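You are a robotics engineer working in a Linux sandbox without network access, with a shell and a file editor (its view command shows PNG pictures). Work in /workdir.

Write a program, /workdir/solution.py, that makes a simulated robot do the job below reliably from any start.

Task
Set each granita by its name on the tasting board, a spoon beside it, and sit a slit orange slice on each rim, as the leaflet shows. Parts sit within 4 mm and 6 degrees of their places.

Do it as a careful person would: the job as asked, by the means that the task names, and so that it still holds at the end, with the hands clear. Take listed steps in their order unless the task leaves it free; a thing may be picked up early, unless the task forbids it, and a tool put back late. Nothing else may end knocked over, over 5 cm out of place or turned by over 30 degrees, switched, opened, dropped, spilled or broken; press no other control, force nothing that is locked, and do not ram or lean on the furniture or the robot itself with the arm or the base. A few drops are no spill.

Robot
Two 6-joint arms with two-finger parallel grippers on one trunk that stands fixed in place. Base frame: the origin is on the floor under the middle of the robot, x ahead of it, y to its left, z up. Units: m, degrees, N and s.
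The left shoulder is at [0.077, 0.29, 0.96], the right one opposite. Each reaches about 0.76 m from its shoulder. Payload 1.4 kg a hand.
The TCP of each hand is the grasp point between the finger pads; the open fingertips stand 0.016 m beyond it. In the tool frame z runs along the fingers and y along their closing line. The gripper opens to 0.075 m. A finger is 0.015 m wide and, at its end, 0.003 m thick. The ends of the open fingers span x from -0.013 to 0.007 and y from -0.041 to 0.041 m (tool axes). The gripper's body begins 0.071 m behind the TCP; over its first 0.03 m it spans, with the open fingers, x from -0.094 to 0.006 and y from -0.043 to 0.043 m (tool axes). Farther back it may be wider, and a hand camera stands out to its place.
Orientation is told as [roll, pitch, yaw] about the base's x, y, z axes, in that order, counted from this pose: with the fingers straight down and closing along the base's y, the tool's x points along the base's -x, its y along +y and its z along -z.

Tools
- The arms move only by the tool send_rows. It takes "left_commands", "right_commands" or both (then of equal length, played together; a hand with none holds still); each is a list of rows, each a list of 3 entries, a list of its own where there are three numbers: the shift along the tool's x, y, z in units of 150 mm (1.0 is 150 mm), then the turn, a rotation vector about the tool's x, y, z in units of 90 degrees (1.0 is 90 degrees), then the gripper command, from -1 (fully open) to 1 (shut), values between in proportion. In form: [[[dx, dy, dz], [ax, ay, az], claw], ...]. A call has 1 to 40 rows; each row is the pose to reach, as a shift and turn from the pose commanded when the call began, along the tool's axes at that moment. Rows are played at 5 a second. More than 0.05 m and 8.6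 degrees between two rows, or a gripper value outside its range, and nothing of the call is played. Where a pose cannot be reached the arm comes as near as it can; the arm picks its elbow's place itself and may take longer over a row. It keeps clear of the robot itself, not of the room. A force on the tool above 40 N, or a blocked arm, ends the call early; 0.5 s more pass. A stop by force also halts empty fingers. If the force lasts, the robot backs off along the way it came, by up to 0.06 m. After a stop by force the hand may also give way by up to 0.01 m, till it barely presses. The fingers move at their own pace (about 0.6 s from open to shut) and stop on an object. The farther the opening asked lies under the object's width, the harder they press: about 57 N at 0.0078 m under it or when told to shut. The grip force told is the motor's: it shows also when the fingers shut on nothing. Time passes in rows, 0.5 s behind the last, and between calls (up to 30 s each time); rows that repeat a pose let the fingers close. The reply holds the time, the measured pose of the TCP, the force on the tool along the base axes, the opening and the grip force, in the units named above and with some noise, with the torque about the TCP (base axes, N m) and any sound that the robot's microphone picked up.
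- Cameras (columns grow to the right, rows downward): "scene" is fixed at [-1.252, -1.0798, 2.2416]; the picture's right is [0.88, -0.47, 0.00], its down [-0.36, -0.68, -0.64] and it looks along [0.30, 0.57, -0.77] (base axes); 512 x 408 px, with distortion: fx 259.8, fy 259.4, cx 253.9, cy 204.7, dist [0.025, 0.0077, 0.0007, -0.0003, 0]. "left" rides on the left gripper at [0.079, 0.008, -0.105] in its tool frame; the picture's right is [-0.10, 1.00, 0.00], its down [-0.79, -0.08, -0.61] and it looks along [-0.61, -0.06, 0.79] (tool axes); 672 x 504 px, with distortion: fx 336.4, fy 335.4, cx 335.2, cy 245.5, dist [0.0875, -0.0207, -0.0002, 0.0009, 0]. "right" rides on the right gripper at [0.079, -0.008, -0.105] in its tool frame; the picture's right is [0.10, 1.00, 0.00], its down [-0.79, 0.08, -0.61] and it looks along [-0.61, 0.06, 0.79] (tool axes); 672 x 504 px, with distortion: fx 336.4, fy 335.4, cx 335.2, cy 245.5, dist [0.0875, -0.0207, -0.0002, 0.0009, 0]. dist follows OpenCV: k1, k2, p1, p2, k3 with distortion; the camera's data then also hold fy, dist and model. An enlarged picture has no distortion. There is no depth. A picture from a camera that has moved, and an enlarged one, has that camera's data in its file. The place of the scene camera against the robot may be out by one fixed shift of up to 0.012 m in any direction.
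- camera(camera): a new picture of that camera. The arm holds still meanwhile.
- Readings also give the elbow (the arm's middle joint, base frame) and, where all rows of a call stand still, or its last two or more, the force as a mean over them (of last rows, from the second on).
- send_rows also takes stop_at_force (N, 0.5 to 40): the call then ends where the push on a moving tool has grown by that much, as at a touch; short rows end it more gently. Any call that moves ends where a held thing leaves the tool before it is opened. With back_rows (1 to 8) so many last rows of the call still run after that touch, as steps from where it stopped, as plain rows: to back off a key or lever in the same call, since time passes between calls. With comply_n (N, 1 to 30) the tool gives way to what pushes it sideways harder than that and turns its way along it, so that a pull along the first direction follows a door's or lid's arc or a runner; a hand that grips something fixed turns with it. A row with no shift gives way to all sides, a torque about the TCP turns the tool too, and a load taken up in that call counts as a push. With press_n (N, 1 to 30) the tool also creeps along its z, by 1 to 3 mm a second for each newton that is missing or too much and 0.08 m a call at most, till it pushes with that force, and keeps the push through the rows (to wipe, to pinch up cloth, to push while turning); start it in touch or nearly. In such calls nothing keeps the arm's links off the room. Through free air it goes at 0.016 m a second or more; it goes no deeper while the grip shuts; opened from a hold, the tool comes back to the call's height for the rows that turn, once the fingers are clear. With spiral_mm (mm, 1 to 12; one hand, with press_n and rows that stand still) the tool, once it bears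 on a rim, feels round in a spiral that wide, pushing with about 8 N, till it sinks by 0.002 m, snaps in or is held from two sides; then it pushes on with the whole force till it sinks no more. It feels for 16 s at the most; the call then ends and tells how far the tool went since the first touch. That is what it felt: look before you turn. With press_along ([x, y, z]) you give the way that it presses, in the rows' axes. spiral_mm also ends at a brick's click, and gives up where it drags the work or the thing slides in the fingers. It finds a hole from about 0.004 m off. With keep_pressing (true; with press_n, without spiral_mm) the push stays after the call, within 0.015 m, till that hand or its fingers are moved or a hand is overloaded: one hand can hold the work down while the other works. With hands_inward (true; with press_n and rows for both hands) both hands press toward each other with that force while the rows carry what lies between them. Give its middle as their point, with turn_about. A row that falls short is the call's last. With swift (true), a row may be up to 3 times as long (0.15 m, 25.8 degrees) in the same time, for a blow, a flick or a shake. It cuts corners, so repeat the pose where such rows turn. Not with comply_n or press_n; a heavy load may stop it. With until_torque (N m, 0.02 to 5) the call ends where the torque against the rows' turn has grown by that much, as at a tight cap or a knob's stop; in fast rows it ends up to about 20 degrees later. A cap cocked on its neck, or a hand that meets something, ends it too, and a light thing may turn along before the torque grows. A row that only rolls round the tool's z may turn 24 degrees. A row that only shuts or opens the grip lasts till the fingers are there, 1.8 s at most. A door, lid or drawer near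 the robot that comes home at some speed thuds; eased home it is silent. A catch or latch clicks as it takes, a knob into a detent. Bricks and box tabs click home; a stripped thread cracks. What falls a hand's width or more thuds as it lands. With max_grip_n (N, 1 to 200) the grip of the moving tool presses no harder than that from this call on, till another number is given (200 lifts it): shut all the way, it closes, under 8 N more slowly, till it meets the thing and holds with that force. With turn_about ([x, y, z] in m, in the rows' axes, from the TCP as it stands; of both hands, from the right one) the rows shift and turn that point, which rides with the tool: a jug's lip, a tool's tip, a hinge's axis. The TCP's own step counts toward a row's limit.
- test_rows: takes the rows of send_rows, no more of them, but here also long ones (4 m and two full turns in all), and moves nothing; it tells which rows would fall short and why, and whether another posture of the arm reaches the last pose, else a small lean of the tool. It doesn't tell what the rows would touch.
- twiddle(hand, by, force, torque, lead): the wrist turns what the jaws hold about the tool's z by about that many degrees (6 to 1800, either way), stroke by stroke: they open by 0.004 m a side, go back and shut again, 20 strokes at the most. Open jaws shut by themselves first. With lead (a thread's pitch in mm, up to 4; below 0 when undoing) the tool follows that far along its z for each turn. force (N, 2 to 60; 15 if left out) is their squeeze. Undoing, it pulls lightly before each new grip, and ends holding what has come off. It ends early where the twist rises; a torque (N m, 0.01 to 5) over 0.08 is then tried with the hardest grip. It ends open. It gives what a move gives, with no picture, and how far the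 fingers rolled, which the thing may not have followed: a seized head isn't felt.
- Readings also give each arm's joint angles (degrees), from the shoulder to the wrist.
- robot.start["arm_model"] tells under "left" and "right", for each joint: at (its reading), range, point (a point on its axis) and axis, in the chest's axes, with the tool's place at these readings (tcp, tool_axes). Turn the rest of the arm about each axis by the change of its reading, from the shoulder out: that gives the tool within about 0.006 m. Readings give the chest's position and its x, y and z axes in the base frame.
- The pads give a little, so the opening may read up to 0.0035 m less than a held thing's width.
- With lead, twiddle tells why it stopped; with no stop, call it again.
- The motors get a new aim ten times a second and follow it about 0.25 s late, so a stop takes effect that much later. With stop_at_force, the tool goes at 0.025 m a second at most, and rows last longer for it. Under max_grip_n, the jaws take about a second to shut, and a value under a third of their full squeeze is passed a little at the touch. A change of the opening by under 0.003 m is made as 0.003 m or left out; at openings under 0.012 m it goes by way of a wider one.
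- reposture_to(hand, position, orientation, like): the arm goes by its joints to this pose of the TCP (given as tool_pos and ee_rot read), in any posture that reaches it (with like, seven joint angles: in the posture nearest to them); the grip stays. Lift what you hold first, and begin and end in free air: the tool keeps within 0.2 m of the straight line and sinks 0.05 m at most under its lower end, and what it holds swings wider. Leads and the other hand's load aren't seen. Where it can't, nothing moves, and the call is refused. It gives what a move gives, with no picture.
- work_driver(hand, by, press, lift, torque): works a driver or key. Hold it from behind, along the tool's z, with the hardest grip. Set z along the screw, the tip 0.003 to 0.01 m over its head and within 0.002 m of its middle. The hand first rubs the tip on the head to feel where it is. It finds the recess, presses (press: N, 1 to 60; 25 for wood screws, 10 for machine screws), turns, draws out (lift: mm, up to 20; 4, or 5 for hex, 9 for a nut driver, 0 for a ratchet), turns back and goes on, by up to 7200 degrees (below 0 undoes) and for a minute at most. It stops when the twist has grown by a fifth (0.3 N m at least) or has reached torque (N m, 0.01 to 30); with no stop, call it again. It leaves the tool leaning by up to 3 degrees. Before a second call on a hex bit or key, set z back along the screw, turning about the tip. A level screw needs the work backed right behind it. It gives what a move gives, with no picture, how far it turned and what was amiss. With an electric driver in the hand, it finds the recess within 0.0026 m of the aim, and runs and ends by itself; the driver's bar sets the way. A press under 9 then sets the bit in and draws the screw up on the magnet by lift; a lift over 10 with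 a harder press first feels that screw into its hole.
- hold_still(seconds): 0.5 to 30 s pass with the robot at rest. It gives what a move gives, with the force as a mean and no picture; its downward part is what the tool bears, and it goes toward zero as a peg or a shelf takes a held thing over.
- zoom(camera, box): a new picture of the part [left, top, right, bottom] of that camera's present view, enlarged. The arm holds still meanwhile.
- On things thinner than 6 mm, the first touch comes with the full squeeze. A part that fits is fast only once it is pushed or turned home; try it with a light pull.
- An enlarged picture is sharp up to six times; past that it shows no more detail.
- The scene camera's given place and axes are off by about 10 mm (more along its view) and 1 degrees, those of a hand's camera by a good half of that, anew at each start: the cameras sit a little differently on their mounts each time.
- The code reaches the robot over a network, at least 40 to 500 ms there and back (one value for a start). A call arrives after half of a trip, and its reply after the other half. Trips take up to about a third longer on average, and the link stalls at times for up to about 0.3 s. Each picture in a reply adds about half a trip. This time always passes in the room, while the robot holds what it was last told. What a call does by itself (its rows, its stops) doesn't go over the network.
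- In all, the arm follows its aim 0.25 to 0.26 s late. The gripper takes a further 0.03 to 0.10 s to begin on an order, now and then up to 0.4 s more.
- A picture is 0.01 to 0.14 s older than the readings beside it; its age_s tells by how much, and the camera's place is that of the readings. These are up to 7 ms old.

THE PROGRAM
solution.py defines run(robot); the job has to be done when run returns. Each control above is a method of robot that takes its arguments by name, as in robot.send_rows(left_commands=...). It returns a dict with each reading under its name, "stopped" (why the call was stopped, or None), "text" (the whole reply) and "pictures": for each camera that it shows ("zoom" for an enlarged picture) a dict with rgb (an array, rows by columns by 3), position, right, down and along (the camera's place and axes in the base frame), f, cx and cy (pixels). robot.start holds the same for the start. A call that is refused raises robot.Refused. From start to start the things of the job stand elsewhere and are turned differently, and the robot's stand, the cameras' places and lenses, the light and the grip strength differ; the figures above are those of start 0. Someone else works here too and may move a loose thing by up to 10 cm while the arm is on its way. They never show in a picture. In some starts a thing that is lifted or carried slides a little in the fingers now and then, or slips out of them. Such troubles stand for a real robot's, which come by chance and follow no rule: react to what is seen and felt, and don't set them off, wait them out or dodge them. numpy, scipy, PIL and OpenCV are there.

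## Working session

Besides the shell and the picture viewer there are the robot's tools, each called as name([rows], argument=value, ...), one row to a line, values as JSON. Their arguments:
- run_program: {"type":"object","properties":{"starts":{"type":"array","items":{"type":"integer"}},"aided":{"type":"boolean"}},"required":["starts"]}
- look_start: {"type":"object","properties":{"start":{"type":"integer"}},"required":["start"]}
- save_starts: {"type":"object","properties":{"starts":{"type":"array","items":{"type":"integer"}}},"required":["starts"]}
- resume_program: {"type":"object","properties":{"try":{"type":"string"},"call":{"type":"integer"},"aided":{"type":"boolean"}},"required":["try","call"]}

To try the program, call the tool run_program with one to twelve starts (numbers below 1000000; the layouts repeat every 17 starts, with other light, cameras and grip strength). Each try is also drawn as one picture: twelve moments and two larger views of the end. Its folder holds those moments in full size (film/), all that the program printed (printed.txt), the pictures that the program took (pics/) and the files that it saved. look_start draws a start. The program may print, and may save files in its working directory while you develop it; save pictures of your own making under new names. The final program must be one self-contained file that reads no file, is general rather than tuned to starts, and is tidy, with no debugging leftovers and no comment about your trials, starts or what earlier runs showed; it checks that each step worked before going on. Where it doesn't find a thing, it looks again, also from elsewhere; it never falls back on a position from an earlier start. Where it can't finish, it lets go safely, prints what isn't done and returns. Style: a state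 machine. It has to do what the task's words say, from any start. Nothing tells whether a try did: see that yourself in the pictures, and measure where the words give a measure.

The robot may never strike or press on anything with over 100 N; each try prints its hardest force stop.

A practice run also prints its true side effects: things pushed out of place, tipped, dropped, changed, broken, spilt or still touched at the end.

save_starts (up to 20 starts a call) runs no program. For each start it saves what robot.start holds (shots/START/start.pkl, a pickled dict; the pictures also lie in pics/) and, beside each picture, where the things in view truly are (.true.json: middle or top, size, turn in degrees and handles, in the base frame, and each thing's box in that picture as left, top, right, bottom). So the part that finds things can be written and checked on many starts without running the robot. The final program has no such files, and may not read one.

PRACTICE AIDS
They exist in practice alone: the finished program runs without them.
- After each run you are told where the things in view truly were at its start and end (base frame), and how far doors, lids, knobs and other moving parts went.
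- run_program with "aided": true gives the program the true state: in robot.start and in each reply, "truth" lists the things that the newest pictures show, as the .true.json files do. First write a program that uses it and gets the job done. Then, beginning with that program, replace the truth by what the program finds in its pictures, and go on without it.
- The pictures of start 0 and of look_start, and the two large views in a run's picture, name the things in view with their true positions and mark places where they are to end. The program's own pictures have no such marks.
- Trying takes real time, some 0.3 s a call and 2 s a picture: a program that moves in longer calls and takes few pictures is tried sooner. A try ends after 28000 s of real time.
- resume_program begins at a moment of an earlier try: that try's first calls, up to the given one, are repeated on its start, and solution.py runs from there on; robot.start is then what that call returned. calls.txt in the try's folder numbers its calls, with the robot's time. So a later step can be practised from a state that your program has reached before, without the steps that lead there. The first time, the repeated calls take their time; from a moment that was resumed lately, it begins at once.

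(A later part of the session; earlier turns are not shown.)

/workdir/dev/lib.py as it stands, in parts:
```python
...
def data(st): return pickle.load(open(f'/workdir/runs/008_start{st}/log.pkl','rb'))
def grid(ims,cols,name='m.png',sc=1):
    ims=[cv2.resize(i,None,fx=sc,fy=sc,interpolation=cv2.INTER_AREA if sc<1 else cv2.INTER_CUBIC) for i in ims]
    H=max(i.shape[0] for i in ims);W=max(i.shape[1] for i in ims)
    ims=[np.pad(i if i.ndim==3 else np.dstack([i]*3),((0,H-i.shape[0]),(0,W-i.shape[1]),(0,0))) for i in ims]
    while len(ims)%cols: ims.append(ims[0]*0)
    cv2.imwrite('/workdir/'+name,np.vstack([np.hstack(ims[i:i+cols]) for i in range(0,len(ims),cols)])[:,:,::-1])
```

View /workdir/m.png

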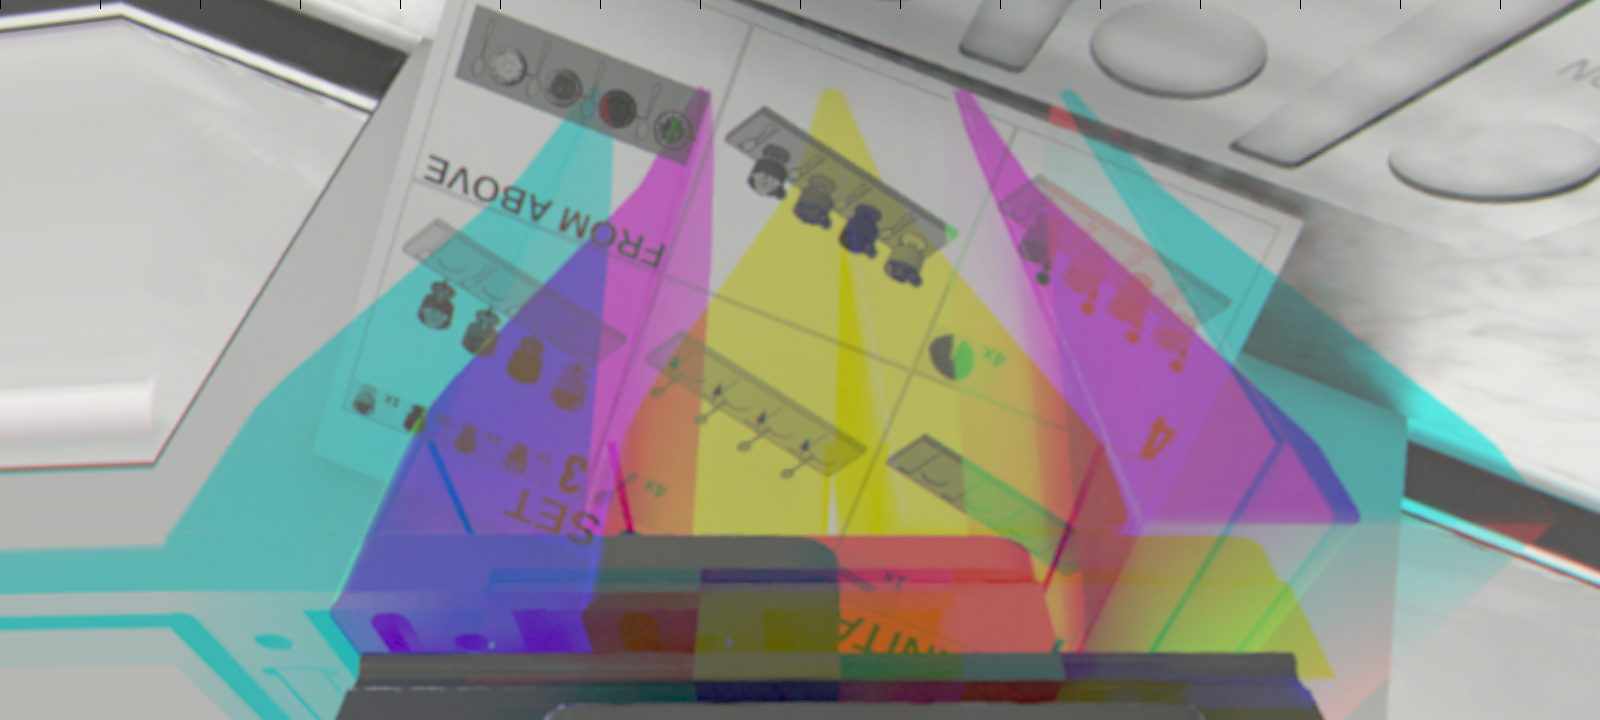

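```bash
cd /workdir && ls -la . src dev runs | head -120
```

```text
.:
total 1152
drwxr-xr-x  8 agent agent   4096 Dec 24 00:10 .
drwxr-xr-x 22 root  root    4096 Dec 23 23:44 ..
drwxr-xr-x  2 agent agent   4096 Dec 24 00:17 dev
-rw-r--r--  1 agent agent    971 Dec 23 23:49 km.py
-rw-r--r--  1 agent agent 124574 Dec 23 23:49 lay.png
-rw-r--r--  1 agent agent    702 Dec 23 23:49 lay.py
-rw-r--r--  1 agent agent   1566 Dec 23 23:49 lay2.py
-rw-r--r--  1 agent agent 971291 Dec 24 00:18 m.png
-rw-r--r--  1 agent agent    626 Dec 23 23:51 mont.py
drwxr-xr-x  2 agent agent   4096 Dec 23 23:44 pics
drwxr-xr-x 22 agent agent   4096 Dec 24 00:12 runs
drwxr-xr-x 19 agent agent   4096 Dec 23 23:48 shots
-rw-r--r--  1 agent agent  16952 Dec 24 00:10 solution.py
drwxr-xr-x  2 agent agent   4096 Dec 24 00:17 src
drwxr-xr-x  3 agent agent   4096 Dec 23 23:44 start0
-rw-r--r--  1 agent agent    708 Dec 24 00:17 t.py

dev:
total 807540
drwxr-xr-x 2 agent agent      4096 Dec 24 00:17 .
drwxr-xr-x 8 agent agent      4096 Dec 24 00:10 ..
-rw-r--r-- 1 agent agent      3935 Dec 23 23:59 ba.py
-rw-r--r-- 1 agent agent      2166 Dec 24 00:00 ba2.py
-rw-r--r-- 1 agent agent 143241361 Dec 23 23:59 cal0.pkl
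-rw-r--r-- 1 agent agent 135080972 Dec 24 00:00 cal14.pkl
-rw-r--r-- 1 agent agent 135080566 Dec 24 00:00 cal7.pkl
-rw-r--r-- 1 agent agent 143250215 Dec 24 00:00 calb0.pkl
-rw-r--r-- 1 agent agent 135089826 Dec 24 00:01 calb14.pkl
-rw-r--r-- 1 agent agent 135089420 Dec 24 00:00 calb7.pkl
-rw-r--r-- 1 agent agent       922 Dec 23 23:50 e1.py
-rw-r--r-- 1 agent agent      1920 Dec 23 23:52 e2.py
-rw-r--r-- 1 agent agent      1750 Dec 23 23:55 e3.py
-rw-r--r-- 1 agent agent      1594 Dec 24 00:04 e4.py
-rw-r--r-- 1 agent agent      3657 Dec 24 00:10 e5.py
-rw-r--r-- 1 agent agent      1952 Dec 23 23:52 expl.py
-rw-r--r-- 1 agent agent      2034 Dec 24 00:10 fake.py
-rw-r--r-- 1 agent agent      3049 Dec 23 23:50 kin.py
-rw-r--r-- 1 agent agent       793 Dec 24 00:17 lib.py
-rw-r--r-- 1 agent agent      2001 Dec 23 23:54 tools.py

runs:
total 88
drwxr-xr-x 22 agent agent 4096 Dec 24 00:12 .
drwxr-xr-x  8 agent agent 4096 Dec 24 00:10 ..
drwxr-xr-x  3 agent agent 4096 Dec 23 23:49 002_start1
drwxr-xr-x  4 agent agent 4096 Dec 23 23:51 003_start0
drwxr-xr-x  4 agent agent 4096 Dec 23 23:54 004_start0
drwxr-xr-x  4 agent agent 4096 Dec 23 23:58 005_start0
drwxr-xr-x  4 agent agent 4096 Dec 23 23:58 005_start14
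drwxr-xr-x  4 agent agent 4096 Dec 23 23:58 005_start7
drwxr-xr-x  4 agent agent 4096 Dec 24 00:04 006_start0
drwxr-xr-x  4 agent agent 4096 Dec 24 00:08 007_start0
drwxr-xr-x  4 agent agent 4096 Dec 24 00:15 008_start1
drwxr-xr-x  4 agent agent 4096 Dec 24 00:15 008_start10
drwxr-xr-x  4 agent agent 4096 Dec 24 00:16 008_start11
drwxr-xr-x  4 agent agent 4096 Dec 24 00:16 008_start12
drwxr-xr-x  4 agent agent 4096 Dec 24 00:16 008_start14
drwxr-xr-x  4 agent agent 4096 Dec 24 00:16 008_start15
drwxr-xr-x  4 agent agent 4096 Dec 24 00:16 008_start2
drwxr-xr-x  4 agent agent 4096 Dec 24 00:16 008_start3
drwxr-xr-x  4 agent agent 4096 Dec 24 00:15 008_start5
drwxr-xr-x  4 agent agent 4096 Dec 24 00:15 008_start6
drwxr-xr-x  4 agent agent 4096 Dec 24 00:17 008_start7
drwxr-xr-x  4 agent agent 4096 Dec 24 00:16 008_start9

src:
total 28
drwxr-xr-x 2 agent agent 4096 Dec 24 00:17 .
drwxr-xr-x 8 agent agent 4096 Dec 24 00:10 ..
-rw-r--r-- 1 agent agent 3877 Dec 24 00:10 10_kin.py
-rw-r--r-- 1 agent agent 9418 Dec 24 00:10 20_arm.py
-rw-r--r-- 1 agent agent 1312 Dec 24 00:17 30_view.py
```

```bash
cd /workdir && cat src/10_kin.py src/20_arm.py src/30_view.py
```

```text
import itertools
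import math

import cv2
import numpy as np
from scipy import ndimage
from scipy.spatial.transform import Rotation

MM = 0.001
UP = np.array([0.0, 0.0, 1.0])


class Setback(Exception):
    """A step did not work; the state machine looks again and retries."""


# ---------------------------------------------------------------- frames

def unit(v):
    v = np.asarray(v, float)
    return v / np.maximum(np.linalg.norm(v, axis=-1, keepdims=True), 1e-12)


def rx(a):
    c, s = math.cos(math.radians(a)), math.sin(math.radians(a))
    return np.array([[1, 0, 0], [0, c, -s], [0, s, c]])


def ry(a):
    c, s = math.cos(math.radians(a)), math.sin(math.radians(a))
    return np.array([[c, 0, s], [0, 1, 0], [-s, 0, c]])


def rz(a):
    c, s = math.cos(math.radians(a)), math.sin(math.radians(a))
    return np.array([[c, -s, 0], [s, c, 0], [0, 0, 1]])


def pose(R, p=(0, 0, 0)):
    T = np.eye(4)
    T[:3, :3], T[:3, 3] = R, p
    return T


def shift(x, y, z):
    return pose(np.eye(3), (x, y, z))


def inv(T):
    return pose(T[:3, :3].T, -T[:3, :3].T @ T[:3, 3])


def carry(T, points):
    return np.asarray(points, float) @ T[:3, :3].T + T[:3, 3]


def twist(v):
    """Pose from a shift in mm and a rotation vector in degrees."""
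    v = np.asarray(v, float)
    return pose(cv2.Rodrigues(np.radians(v[3:]))[0], v[:3] * MM)


def turn_of(R):
    return Rotation.from_matrix(R).as_rotvec(degrees=True)


def gap(A, B):
    """What leads from pose A to pose B, in base axes: mm and degrees."""
    return np.r_[(B[:3, 3] - A[:3, 3]) / MM, turn_of(B[:3, :3] @ A[:3, :3].T)]


def bearing(v):
    return math.degrees(math.atan2(v[1], v[0]))


def wrap(a):
    return (a + 180) % 360 - 180


# ---------------------------------------------------------------- kinematics

SIDE = {"left": 1.0, "right": -1.0}
DOWN = np.diag([-1.0, 1.0, -1.0])
JOINT_LOW = np.array([-140, -88, 15, -88, -88, -118.0])
JOINT_HIGH = np.array([140, 118, 175, 88, 88, 118.0])
JOINT_MARGIN = np.array([3, 4, 5, 4, 4, 3.0])
UPPER_ARM, FOREARM, WRIST = 0.264, np.array([0.245, 0, 0.06]), 0.074
HAND = np.array([0.044, 0, 0.1663])


def shoulder(hand):
    return np.array([0.06, 0.3 * SIDE[hand], 0.96])


def tool_axes(heading, tilt, lean=0.0):
    """Fingers tilted from straight down toward a heading, then leant about that heading."""
    return rz(heading) @ rx(lean) @ ry(-tilt) @ DOWN


def forward(hand, q):
    swing = rz(q[0])
    pitch = ry(q[1] + q[2] + q[3] - 180)
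    wrist = ([0.02, 0, 0] + ry(q[1]) @ UP * UPPER_ARM + ry(q[1] + q[2] - 90) @ FOREARM
             - pitch @ UP * WRIST)
    R = swing @ pitch @ rx(q[4]) @ rz(q[5]) @ DOWN
    return pose(R, shoulder(hand) + swing @ wrist + R @ HAND)


def inverse(hand, T):
    """Elbow-up joint angles for a tool pose, or None beyond the arm's length."""
    w = T[:3, 3] - T[:3, :3] @ HAND - shoulder(hand)
    swing = bearing(w)
    M = rz(-swing) @ T[:3, :3] @ DOWN
    pitch = math.atan2(M[0, 2], M[2, 2])
    out = math.hypot(w[0], w[1]) - 0.02 + WRIST * math.sin(pitch)
    high = w[2] + WRIST * math.cos(pitch)
    fore = math.hypot(FOREARM[0], FOREARM[2])
    c = (out ** 2 + high ** 2 - UPPER_ARM ** 2 - fore ** 2) / (2 * UPPER_ARM * fore)
    if abs(c) > 1:
        return None
    bend = math.acos(c)
    lift = math.atan2(out, high) - math.atan2(fore * math.sin(bend), UPPER_ARM + fore * c)
    elbow = bend + math.atan2(FOREARM[2], FOREARM[0])
    q = np.degrees([0, lift, elbow, pitch + math.pi - lift - elbow,
                    math.asin(max(-1, min(1, -M[1, 2]))), math.atan2(M[1, 0], M[1, 1])])
    q[0], q[3] = swing, wrap(q[3])
    return q


def jacobian(hand, q, point=np.eye(4)):
    """Motion of a frame on the tool (mm, degrees) per degree of each joint."""
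    here = forward(hand, q) @ point
    return np.array([gap(here, forward(hand, q + 0.01 * e) @ point) for e in np.eye(6)]).T / 0.01


# ---------------------------------------------------------------- one arm

OPEN = 0.075
FRICTION = np.array([0.42, 1.7, 1.15, 1.35, 1.2, 0.8])   # degrees that a moving joint trails its aim
WIND_UP = np.array([0.43, 0.06, 0.06, 0.05, 0.15, 0.1])  # share of that lag which the gears take up


class Arm:
    """Moves a soft arm by joint angles, making up for friction, sag and reading errors."""

    def __init__(self, robot, hand):
        self.robot, self.hand = robot, hand
        self.offset = np.zeros(6)    # true joint angles less the readings
        self.wind_up = WIND_UP.copy()
        self.trim = np.zeros(6)      # what the newest close look adds to the offset
        self.sag = np.zeros(6)       # lead of the aim that is not friction
        self.way = np.zeros(6)       # direction in which each joint was last sent
        self.friction = FRICTION.copy()
        self.opening = OPEN
        self.take(robot.start)
        self.aim, self.aim_known = self.read.copy(), False
        self.told_mounts = [inv(forward(hand, self.read)) @ camera_pose(robot.start["pictures"][hand])]
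        self.mount = self.told_mounts[0].copy()

    def take(self, reply):
        """Keep a reply's readings; the tool's pose sharpens the rounded joint angles."""
        s, a = SIDE[self.hand], reply[self.hand + "_joint angles"]
        self.read = np.array([-s * a[0], a[1], a[3], a[4], s * (a[5] - 90), s * a[6]])
        R = Rotation.from_euler("xyz", reply[self.hand + "_ee_rot"], degrees=True).as_matrix()
        self.sharpen(pose(R @ DOWN, reply[self.hand + "_tool_pos"]), np.eye(4), 0.04)
        self.width = reply[self.hand + "_gripper_width"]
        self.squeeze = reply[self.hand + "_finger_force"]

    def sharpen(self, told, point, spread):
        weight = 1 / np.array([0.15, 0.15, 0.15, 0.06, 0.06, 0.06])
        J = jacobian(self.hand, self.read, point) * weight[:, None]
        miss = gap(forward(self.hand, self.read) @ point, told) * weight
        self.read = self.read + np.linalg.solve(J.T @ J + np.eye(6) / spread ** 2, J.T @ miss)

    def take_picture(self, picture):
        """Bring the readings up to the moment of a picture, by the camera pose that it tells."""
        told = camera_pose(picture)
        self.told_mounts.append(inv(forward(self.hand, self.read)) @ told)
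        self.sharpen(told, np.median(self.told_mounts, axis=0), 0.15)

    def joints(self):
        return self.read + self.offset + self.trim - self.wind_up * np.clip(
            self.aim - self.read, -1.3 * FRICTION, 1.3 * FRICTION)

    def tool(self):
        return forward(self.hand, self.joints())

    def solve(self, T, margin=1.0):
        """Joint angles for a tool pose, or None if they come too near the joints' ends."""
        q = inverse(self.hand, T)
        if q is None:
            return None
        spare = np.minimum(np.minimum(q, q - self.offset) - JOINT_LOW,
                           JOINT_HIGH - np.maximum(q, q - self.offset))
        return q if (spare >= margin * JOINT_MARGIN).all() else None

    def reposture(self, q):
        """Go through free air to a posture; afterwards the commanded pose is known."""
        s, aim = SIDE[self.hand], np.clip(q - self.offset, JOINT_LOW + 1, JOINT_HIGH - 1)
        T = forward(self.hand, aim)
        like = np.array([-s * aim[0], aim[1], 0, aim[2], aim[3], 90 + s * aim[4], s * aim[5]])
        self.way = np.sign(aim - self.read)
        reply = self.robot.reposture_to(
            hand=self.hand, position=T[:3, 3].tolist(), like=like.tolist(),
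            orientation=Rotation.from_matrix(T[:3, :3] @ DOWN).as_euler("xyz", degrees=True).tolist())
        self.finish(reply, aim)

    def finish(self, reply, aim):
        self.take(reply)
        self.aim_known = not reply["stopped"]
        self.aim = aim if self.aim_known else self.read.copy()
        if reply["stopped"]:
            raise Setback(f"the {self.hand} arm was stopped: {reply['stopped']}")

    def play(self, aims, openings=None):
        """Send joint aims as rows, with steps split where a row would be too long."""
        openings = [self.opening] * len(aims) if openings is None else openings
        steps, last = [], self.aim
        for aim, opening in zip(np.clip(aims, JOINT_LOW + 0.5, JOINT_HIGH - 0.5), openings):
            d = gap(forward(self.hand, last), forward(self.hand, aim))
            n = int(max(np.linalg.norm(d[:3]) / 46, np.linalg.norm(d[3:]) / 7.6)) + 1
            steps += [(last + (aim - last) * k / n, opening) for k in range(1, n + 1)]
            last = aim
        while steps:
            base, rows = inv(forward(self.hand, self.aim)), []
            for aim, opening in steps[:40]:
                D = base @ forward(self.hand, aim)
                turn = turn_of(D[:3, :3])
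                rows.append([(D[:3, 3] / 0.15).tolist(), (turn / 90).tolist(),
                             float(np.clip(1 - 2 * opening / OPEN, -1, 1))])
                if np.linalg.norm(turn) > 80:
                    break
            aim, self.opening = steps[len(rows) - 1]
            steps = steps[len(rows):]
            self.finish(self.robot.send_rows(**{self.hand + "_commands": rows}), aim)

    def follow(self, path, rest=1):
        """Run along true joint angles, one per row, each joint led by its friction."""
        path = np.array(path)
        before = self.joints()
        aims, last = [], before
        for q in path:
            moving = np.abs(q - last) > 0.08
            self.way = np.where(moving, np.sign(q - last), self.way)
            last = np.where(moving, q, last)
            aims.append(q - self.offset - self.trim + self.sag
                        + self.way * self.friction * (1 + self.wind_up))
        idle = np.abs(path - before).max(axis=0) <= 0.08
        slack = before - self.offset - self.trim + self.sag + 0.5 * self.way * self.friction
        self.play(np.where(idle, slack, aims + aims[-1:] * rest))
        short = np.where(idle, 0, path[-1] - self.joints())
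        return short

    def glide(self, poses, speed=30.0):
        """Pass through tool poses on straight lines, easing in and out; speed in mm a row."""
        knots = [self.joints()]
        A = self.tool()
        for B in poses:
            d = gap(A, B)
            n = int(max(np.linalg.norm(d[:3]) / 8, np.linalg.norm(d[3:]) / 3)) + 1
            for k in range(1, n + 1):
                part = twist(d * k / n)
                knots.append(self.solve(pose(part[:3, :3] @ A[:3, :3], A[:3, 3] + part[:3, 3]), -0.2))
            A = B
        if any(q is None for q in knots):
            raise Setback(f"the way is beyond the {self.hand} arm's reach")
        return self.sweep(knots, speed)

    def sweep(self, knots, speed=30.0):
        """Pass through close-set postures at an even pace, easing in and out."""
        tools = [forward(self.hand, q) for q in knots]
        steps = [gap(A, B) for A, B in zip(tools, tools[1:])]
        along = np.cumsum([0] + [max(np.linalg.norm(d[:3]), 5 * np.linalg.norm(d[3:]), 1e-6)
                                 for d in steps])
        n = int(along[-1] / speed + min(3, along[-1] / 4)) + 1
        pace = np.minimum(1, np.minimum(np.arange(1, n + 1) / 3, np.arange(n, 0, -1) / 4))
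        at = np.cumsum(pace) / pace.sum() * along[-1]
        return self.follow(np.array([np.interp(at, along, j) for j in np.array(knots).T]).T)

    def swing(self, q, speed=36.0):
        """Go to a posture by the joints."""
        self.trim = np.zeros(6)
        return self.sweep(np.linspace(self.joints(), q, 12), speed)

    def settle(self, goal, within=(1.0, 1.0, 1.0), turn=1.2, point=np.eye(4), tries=8):
        """Nudge as few joints as will do until a frame on the tool is at its goal."""
        weight = 1 / np.r_[within, turn, turn, turn]
        for _ in range(tries):
            q = self.joints()
            miss = gap(forward(self.hand, q) @ point, goal) * weight
            if np.abs(miss).max() < 1:
                return True
            J = jacobian(self.hand, q, point) * weight[:, None]
            jitter = (0.13 * np.linalg.norm(J, axis=0)) ** 2
            options = []
            for used in itertools.product((0, 1), repeat=6):
                K = J * used
                step = np.linalg.solve(K.T @ K + 0.03 * np.eye(6), K.T @ miss)
                if np.abs(step).max() > 0.09:
                    options.append((np.sum((miss - J @ step) ** 2) + jitter @ used, step))
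            if not options:
                return True
            step = min(options, key=lambda option: option[0])[1]
            self.sag += np.clip(0.6 * self.follow([q + 0.6 * step, q + step]), -0.8, 0.8)
        return np.abs(gap(self.tool() @ point, goal) * weight).max() < 1

    def jaws(self, opening, force=None, rows=1):
        """Set the fingers' opening, in several rows to let go gently."""
        self.way = 0.5 * np.sign(self.way)
        if force is None:
            self.play([self.aim] * (rows + 1), list(np.linspace(self.width, opening, rows + 1)[1:]) + [opening])
            return
        self.opening = opening
        row = [[0, 0, 0], [0, 0, 0], 1 - 2 * opening / OPEN]
        self.finish(self.robot.send_rows(max_grip_n=force, **{self.hand + "_commands": [row] * 4}), self.aim)


def camera_pose(picture):
    U, _, V = np.linalg.svd(np.c_[picture["right"], picture["down"], picture["along"]])
    return pose(U @ V, picture["position"])


# ---------------------------------------------------------------- pictures

def sample(image, uv):
    """Bilinear values of an image at pixel positions of any array shape."""
    flat = np.asarray(uv, np.float32).reshape(-1, 2)
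    padded = np.zeros((len(flat) // 1000 + 1) * 2000, np.float32).reshape(-1, 2)
    padded[:len(flat)] = flat
    values = cv2.remap(image, padded.reshape(-1, 1000, 2), None, cv2.INTER_LINEAR,
                       borderMode=cv2.BORDER_REPLICATE)
    return values.reshape((-1,) + image.shape[2:])[:len(flat)].reshape(uv.shape[:-1] + image.shape[2:])


def lens(picture, rays):
    """Pixels of points given in the camera's frame; far outside the picture if out of sight."""
    depth = np.maximum(rays[..., 2], 1e-4)
    x, y = rays[..., 0] / depth, rays[..., 1] / depth
    if "dist" in picture:
        k1, k2, p1, p2, k3 = picture["dist"]
        r2 = np.minimum(x * x + y * y, 2.0)
        x, y = np.clip(x, -3, 3), np.clip(y, -3, 3)
        k = 1 + r2 * (k1 + r2 * (k2 + r2 * k3))
        x, y = (x * k + 2 * p1 * x * y + p2 * (r2 + 2 * x * x),
                y * k + p1 * (r2 + 2 * y * y) + 2 * p2 * x * y)
    return np.clip(np.stack([picture["cx"] + picture["f"] * x,
                             picture["cy"] + picture.get("fy", picture["f"]) * y], -1), -9e3, 9e3)
```

```bash
cd /workdir && cat dev/lib.py dev/fake.py dev/e5.py; cat mont.py
```

```text
import glob,pickle,json,sys,time
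for _f in sorted(glob.glob('/workdir/src/*.py')): exec(compile(open(_f).read(),_f,'exec'))
np.set_printoptions(precision=2,suppress=True,linewidth=170)
STARTS=[1,2,3,5,6,7,9,10,11,12,14,15]
def data(st): return pickle.load(open(f'/workdir/runs/008_start{st}/log.pkl','rb'))
def grid(ims,cols,name='m.png',sc=1):
    ims=[cv2.resize(i,None,fx=sc,fy=sc,interpolation=cv2.INTER_AREA if sc<1 else cv2.INTER_CUBIC) for i in ims]
    H=max(i.shape[0] for i in ims);W=max(i.shape[1] for i in ims)
    ims=[np.pad(i if i.ndim==3 else np.dstack([i]*3),((0,H-i.shape[0]),(0,W-i.shape[1]),(0,0))) for i in ims]
    while len(ims)%cols: ims.append(ims[0]*0)
    cv2.imwrite('/workdir/'+name,np.vstack([np.hstack(ims[i:i+cols]) for i in range(0,len(ims),cols)])[:,:,::-1])
# kinematic stand-in for the robot: catches slips in the code before a real run
import pickle,numpy as np
class Fake:
    class Refused(Exception): pass
    def __init__(s,M,st=0):
        import json,glob
        s.M=M; s.start=pickle.load(open(f'/workdir/shots/{st}/start.pkl','rb'))
        s.start['truth']=[t for f in glob.glob(f'/workdir/shots/{st}/pics/*.true.json') for t in json.load(open(f))['things']]
        s.q={h:M['Arm'](s,h).read for h in M['SIDE']}; s.m={h:M['Arm'](s,h).mount for h in M['SIDE']}; s.n=0;s.w={h:.075 for h in s.q}
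    def rep(s):
        M=s.M;r={'stopped':None,'text':''};s.n+=1
        for h,q in s.q.items():
            T=M['forward'](h,q);g=M['SIDE'][h]
            r[h+'_joint angles']=[-g*q[0],q[1],0,q[2],q[3],90+g*q[4],g*q[5]];r[h+'_tool_pos']=T[:3,3];r[h+'_ee_rot']=M['Rotation'].from_matrix(T[:3,:3]@M['DOWN']).as_euler('xyz',degrees=True);r[h+'_gripper_width']=s.w[h];r[h+'_finger_force']=0
        return r
    def reposture_to(s,hand,position,orientation,like):
        M=s.M;s.q[hand]=M['inverse'](hand,M['pose'](M['Rotation'].from_euler('xyz',orientation,degrees=True).as_matrix()@M['DOWN'],position));s.c=getattr(s,'c',{});s.c[hand]=s.q[hand].copy();return s.rep()
    def send_rows(s,left_commands=None,right_commands=None,**k):
        M=s.M;h='left' if left_commands else 'right';rows=left_commands or right_commands;T=M['forward'](h,s.c[h]);last=np.zeros(6)
        assert len(rows)<=40
        for r in rows:
            v=np.r_[np.array(r[0])*150,np.array(r[1])*90];assert np.linalg.norm((v-last)[:3])<50 and np.linalg.norm((v-last)[3:])<8.6,v-last;last=v
            s.c[h]=M['inverse'](h,T@M['twist'](v));s.q[h]=np.clip(s.q[h],s.c[h]-M['FRICTION'],s.c[h]+M['FRICTION']);s.w[h]=(1-r[2])*.0375
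        return s.rep()
    def camera(s,camera,box=None):
        C=s.M['forward'](camera,s.q[camera])@s.m[camera];p=dict(s.start['pictures'][camera],position=C[:3,3],right=C[:3,0],down=C[:3,1],along=C[:3,2])
        return {'pictures':{'zoom' if box else camera:p}}
    zoom=camera
import pickle
def viewpose(arm, at, dist, elev, az=None, minz=.92, rolls=(0,-25,25,-50,50,-75,75,-100,100)):
    best=None
    for a in (range(-90,91,15) if az is None else (az-15,az,az+15)):
      for e in np.arange(elev-30,elev+11,5):
        for roll in rolls:
          for d in (dist,dist*1.15,dist*.9):
            R=rz(a)@ry(e-90)@rz(roll)@ry(17)@DOWN
            cam=np.array(at)-d*rz(a)@ry(e)@[1,0,0]
            T=pose(R,cam-R@arm.mount[:3,3]); q=arm.solve(T,1.5)
            if q is None or T[2,3]<minz or cam[2]<minz: continue
            c=abs(e-elev)+abs(roll)*.1+abs(d/dist-1)*40+abs(q[4])*.1+(0 if az is None else abs(a-az)*.3)
            if best is None or c<best[0]: best=(c,q)
    return None if best is None else best[1]
def run(robot):
    np.set_printoptions(precision=2,suppress=True,linewidth=160)
    arms={h:Arm(robot,h) for h in SIDE}; out=[]; truth={}; log=[]
    def seen(r):
        for t in r.get('truth',[]): truth[(t['name'],round(t['centre'][0],2),round(t['centre'][1],2))]=t
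    seen(robot.start)
    def get(n): return [t for k,t in truth.items() if n in k[0]]
    def pic(a,tag,at=None,half=None,box=None):
        if at is not None:
            c=carry(inv(a.tool()@a.mount),at); u,v,w=335+336*c[0]/c[2],245+336*c[1]/c[2],half/c[2]*336
            v=max(v,w*.75); u=np.clip(u,w,672-w); box=[int(u-w),int(v-w*.75),int(u+w),int(v+w*.75)]
        r=robot.zoom(camera=a.hand,box=box) if box else robot.camera(camera=a.hand)
        p=r['pictures']['zoom' if box else a.hand]; before=a.read.copy(); a.take_picture(p); seen(r)
        out.append(dict(tag=tag,hand=a.hand,p=p,read=a.read.copy(),before=before,aim=a.aim.copy(),width=a.width,truth=r.get('truth'),box=box))
    park=lambda h:np.array([SIDE[h]*25,0,85,80,0,0.])
    try:
        for h,a in arms.items(): a.reposture(park(h))
        for h,a in arms.items():
            s=SIDE[h]
            for az in (15,-35): a.swing(np.array([s*az,15,66,78,0,0.])); pic(a,'survey')
            b=get('tasting board')[0]; B=pose(rz(b['yaw']),b['centre'][:2]+[.768]); hd=b['yaw']+90
            def go(at,*k,**kw):
                q=viewpose(a,at,*k,**kw)
                if q is None: log.append(('no view',h,k)); return False
                log.append((h,a.swing(q),a.way.copy())); return True
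            if go(carry(B,[-s*.03,0,0]),.45,55,hd-s*20,rolls=(s*15,)): pic(a,'whole')
            for x,d,e,az,roll in [(.1,.3,75,None,-90),(.1,.3,70,None,90),(.14,.28,55,hd,0),(.04,.3,35,hd-s*25,0),(.14,.34,28,hd+s*10,0),(.06,.3,40,hd+s*10,-s*25)]:
                if go(carry(B,[-s*x,0,0]),d,e,az,rolls=(roll,),minz=.905): pic(a,'cal')
            for w in (.075,.04,.0):
                a.jaws(w); pic(a,'finger'); pic(a,'fingerz',box=[196,130,476,340])
            a.jaws(.075)
            for t in get('granita'):
                if (carry(inv(B),t['centre'])[0]<0)==(h=='left') and go(t['centre'],.28,55): pic(a,'glass',t['centre'],.11)
            for t in get('spoon rest' if h=='right' else 'garnish rail')[:1]:
                for e,az in ((85,None),(55,hd+35),(55,hd-35)):
                    if go(t['centre'],.3,e,az): pic(a,'wide'); pic(a,t['name'],t['centre'],.14)
            if h=='right':
              for k in range(6):
                G=pose(tool_axes(10,45),[.55+.02*(k%2),-.25+.01*(k%3),.95-.01*k]); a.glide([G]) if k else a.swing(a.solve(G))
                e0=gap(a.tool(),G); n=0
                while n<12 and not a.settle(G,(.7,.7,.7),tries=1): n+=1
                log.append(('settle',e0,n+1,gap(a.tool(),G),a.sag.copy()))
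            a.swing(park(h))
    finally:
        pickle.dump((out,list(truth.values()),log,robot.start),open('log.pkl','wb'))
import sys,cv2,numpy as np,glob
# usage: mont.py dir cols scale n1 n2 ...
d,cols,sc=sys.argv[1],int(sys.argv[2]),float(sys.argv[3])
ims=[]
for n in sys.argv[4:]:
    f=glob.glob(f'{d}/pics/{int(n):03d}_*.png')[0] if n.isdigit() else f'{d}/{n}'
    im=cv2.imread(f)
    if im.shape[1]==672 and n.isdigit(): im=im[::-1,::-1]
    im=cv2.resize(im,(int(672*sc),int(504*sc)),interpolation=cv2.INTER_AREA if sc<1 else cv2.INTER_CUBIC)
    cv2.putText(im,n,(3,14),0,.5,(0,255,255),1); ims.append(im)
while len(ims)%cols: ims.append(ims[0]*0)
cv2.imwrite('m.png',np.vstack([np.hstack(ims[i:i+cols]) for i in range(0,len(ims),cols)]))
```

View /workdir/start0/pics/000_scene.png

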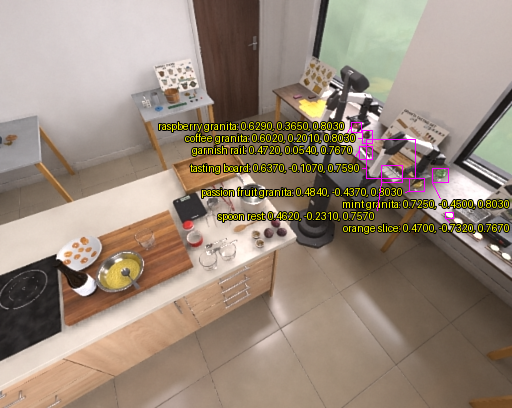

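```bash
cd /workdir && rm -f dev/cal*.pkl && df -h . | tail -1 && cat > t.py <<'E'
exec(open('dev/lib.py').read())
out,truth,log,start=data(3)
for t in truth: print({k:v for k,v in t.items() if k not in('box',)})
print([(i,o['tag'],o['hand'][0]) for i,o in enumerate(out)])
print(out[0]['p'].keys())
grid([o['p']['rgb'][::-1,::-1] for o in out if o['tag'] in ('survey','whole','glass')][:12],3,sc=.75)
E
python3 t.py
```

```text
/dev/vda        252G  2.6G   79G   4% /
{'name': 'tasting board', 'centre': [0.688, -0.113, 0.759], 'size': [0.49, 0.15, 0.018], 'yaw': -87.0, 'tilt': 0, 'foot_top_z': [0.75, 0.768]}
{'name': 'tasting spoon', 'centre': [0.509, -0.145, 0.768], 'size': [0.118, 0.025, 0.01], 'yaw': -170.0, 'tilt': 2, 'foot_top_z': [0.761, 0.775]}
{'name': 'passion fruit granita', 'centre': [0.485, -0.463, 0.803], 'size': [0.076, 0.076, 0.107], 'yaw': -99.0, 'tilt': 0, 'foot_top_z': [0.75, 0.857]}
{'name': 'slit orange slice', 'centre': [0.486, 0.036, 0.781], 'size': [0.032, 0.032, 0.003], 'yaw': 86.0, 'tilt': 90, 'foot_top_z': [0.765, 0.797]}
{'name': 'tasting spoon', 'centre': [0.515, -0.185, 0.768], 'size': [0.118, 0.025, 0.01], 'yaw': -170.0, 'tilt': 2, 'foot_top_z': [0.761, 0.775]}
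{'name': 'raspberry granita', 'centre': [0.656, 0.213, 0.803], 'size': [0.076, 0.076, 0.107], 'yaw': -109.0, 'tilt': 0, 'foot_top_z': [0.75, 0.857]}
{'name': 'tasting spoon', 'centre': [0.522, -0.224, 0.768], 'size': [0.118, 0.025, 0.01], 'yaw': -170.0, 'tilt': 2, 'foot_top_z': [0.761, 0.775]}
{'name': 'mint granita', 'centre': [0.712, -0.479, 0.803], 'size': [0.076, 0.076, 0.107], 'yaw': -134.0, 'tilt': 0, 'foot_top_z': [0.75, 0.857]}
{'name': 'slit orange slice', 'centre': [0.482, -0.036, 0.781], 'size': [0.032, 0.032, 0.003], 'yaw': 86.0, 'tilt': 90, 'foot_top_z': [0.765, 0.797]}
{'name': 'tasting spoon', 'centre': [0.559, -0.388, 0.754], 'size': [0.118, 0.025, 0.01], 'yaw': -93.0, 'tilt': 2, 'foot_top_z': [0.748, 0.761]}
{'name': 'coffee granita', 'centre': [0.53, 0.223, 0.803], 'size': [0.076, 0.076, 0.107], 'yaw': 63.0, 'tilt': 0, 'foot_top_z': [0.75, 0.857]}
{'name': 'slit orange slice', 'centre': [0.48, -0.072, 0.781], 'size': [0.032, 0.032, 0.003], 'yaw': 86.0, 'tilt': 90, 'foot_top_z': [0.765, 0.797]}
{'name': 'garnish rail', 'centre': [0.483, -0.016, 0.767], 'size': [0.15, 0.044, 0.034], 'yaw': -94.0, 'tilt': 0, 'foot_top_z': [0.75, 0.784]}
{'name': 'spoon rest', 'centre': [0.518, -0.204, 0.757], 'size': [0.17, 0.104, 0.014], 'yaw': -80.0, 'tilt': 0, 'foot_top_z': [0.75, 0.764]}
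{'name': 'label', 'centre': [0.58, 0.525, 0.826], 'size': [0.05, 0.075, 0.0], 'yaw': -90.0, 'tilt': 0, 'foot_top_z': [0.825, 0.826]}
{'name': 'label feeder', 'centre': [0.607, 0.525, 0.787], 'size': [0.08, 0.085, 0.075], 'yaw': -90.0, 'tilt': 0, 'foot_top_z': [0.75, 0.825]}
{'name': 'gift box right inner wall', 'centre': [0.578, 0.636, 0.751], 'handles': [[0.578, 0.613, 0.751]], 'moves': 'turns', 'axis': [-1.0, 0.0, 0.0], 'pivot': [0.578, 0.667, 0.751], 'now': -0.0, 'shut_open': [90.0, 0.0]}
{'name': 'slit orange slice', 'centre': [0.484, 0.0, 0.781], 'size': [0.032, 0.032, 0.003], 'yaw': 86.0, 'tilt': 90, 'foot_top_z': [0.765, 0.797]}
{'name': 'leaflet', 'centre': [0.891, -0.12, 0.883], 'size': [0.42, 0.193, 0.265], 'yaw': -90.0, 'tilt': 0, 'foot_top_z': [0.75, 1.015]}
{'name': 'round tin', 'centre': [0.7, 0.62, 0.759], 'size': [0.054, 0.054, 0.018], 'yaw': -90.0, 'tilt': 0, 'foot_top_z': [0.75, 0.767]}
{'name': 'orange slice', 'centre': [0.52, -0.782, 0.767], 'size': [0.05, 0.05, 0.006], 'yaw': -90.0, 'tilt': 0, 'foot_top_z': [0.764, 0.77]}
{'name': 'drying tray', 'centre': [0.67, -0.835, 0.765], 'size': [0.16, 0.16, 0.03], 'yaw': -90.0, 'tilt': 0, 'foot_top_z': [0.75, 0.78]}
[(0, 'survey', 'l'), (1, 'survey', 'l'), (2, 'whole', 'l'), (3, 'cal', 'l'), (4, 'cal', 'l'), (5, 'cal', 'l'), (6, 'cal', 'l'), (7, 'cal', 'l'), (8, 'finger', 'l'), (9, 'fingerz', 'l'), (10, 'finger', 'l'), (11, 'fingerz', 'l'), (12, 'finger', 'l'), (13, 'fingerz', 'l'), (14, 'glass', 'l'), (15, 'glass', 'l'), (16, 'wide', 'l'), (17, 'garnish rail', 'l'), (18, 'wide', 'l'), (19, 'garnish rail', 'l'), (20, 'wide', 'l'), (21, 'garnish rail', 'l'), (22, 'survey', 'r'), (23, 'survey', 'r'), (24, 'whole', 'r'), (25, 'cal', 'r'), (26, 'cal', 'r'), (27, 'cal', 'r'), (28, 'cal', 'r'), (29, 'cal', 'r'), (30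, 'cal', 'r'), (31, 'finger', 'r'), (32, 'fingerz', 'r'), (33, 'finger', 'r'), (34, 'fingerz', 'r'), (35, 'finger', 'r'), (36, 'fingerz', 'r'), (37, 'glass', 'r'), (38, 'glass', 'r'), (39, 'wide', 'r'), (40, 'spoon rest', 'r'), (41, 'wide', 'r'), (42, 'spoon rest', 'r'), (43, 'wide', 'r'), (44, 'spoon rest', 'r')]
dict_keys(['position', 'right', 'down', 'along', 'f', 'cx', 'cy', 'fy', 'dist', 'model', 'age_s', 'rgb'])
```

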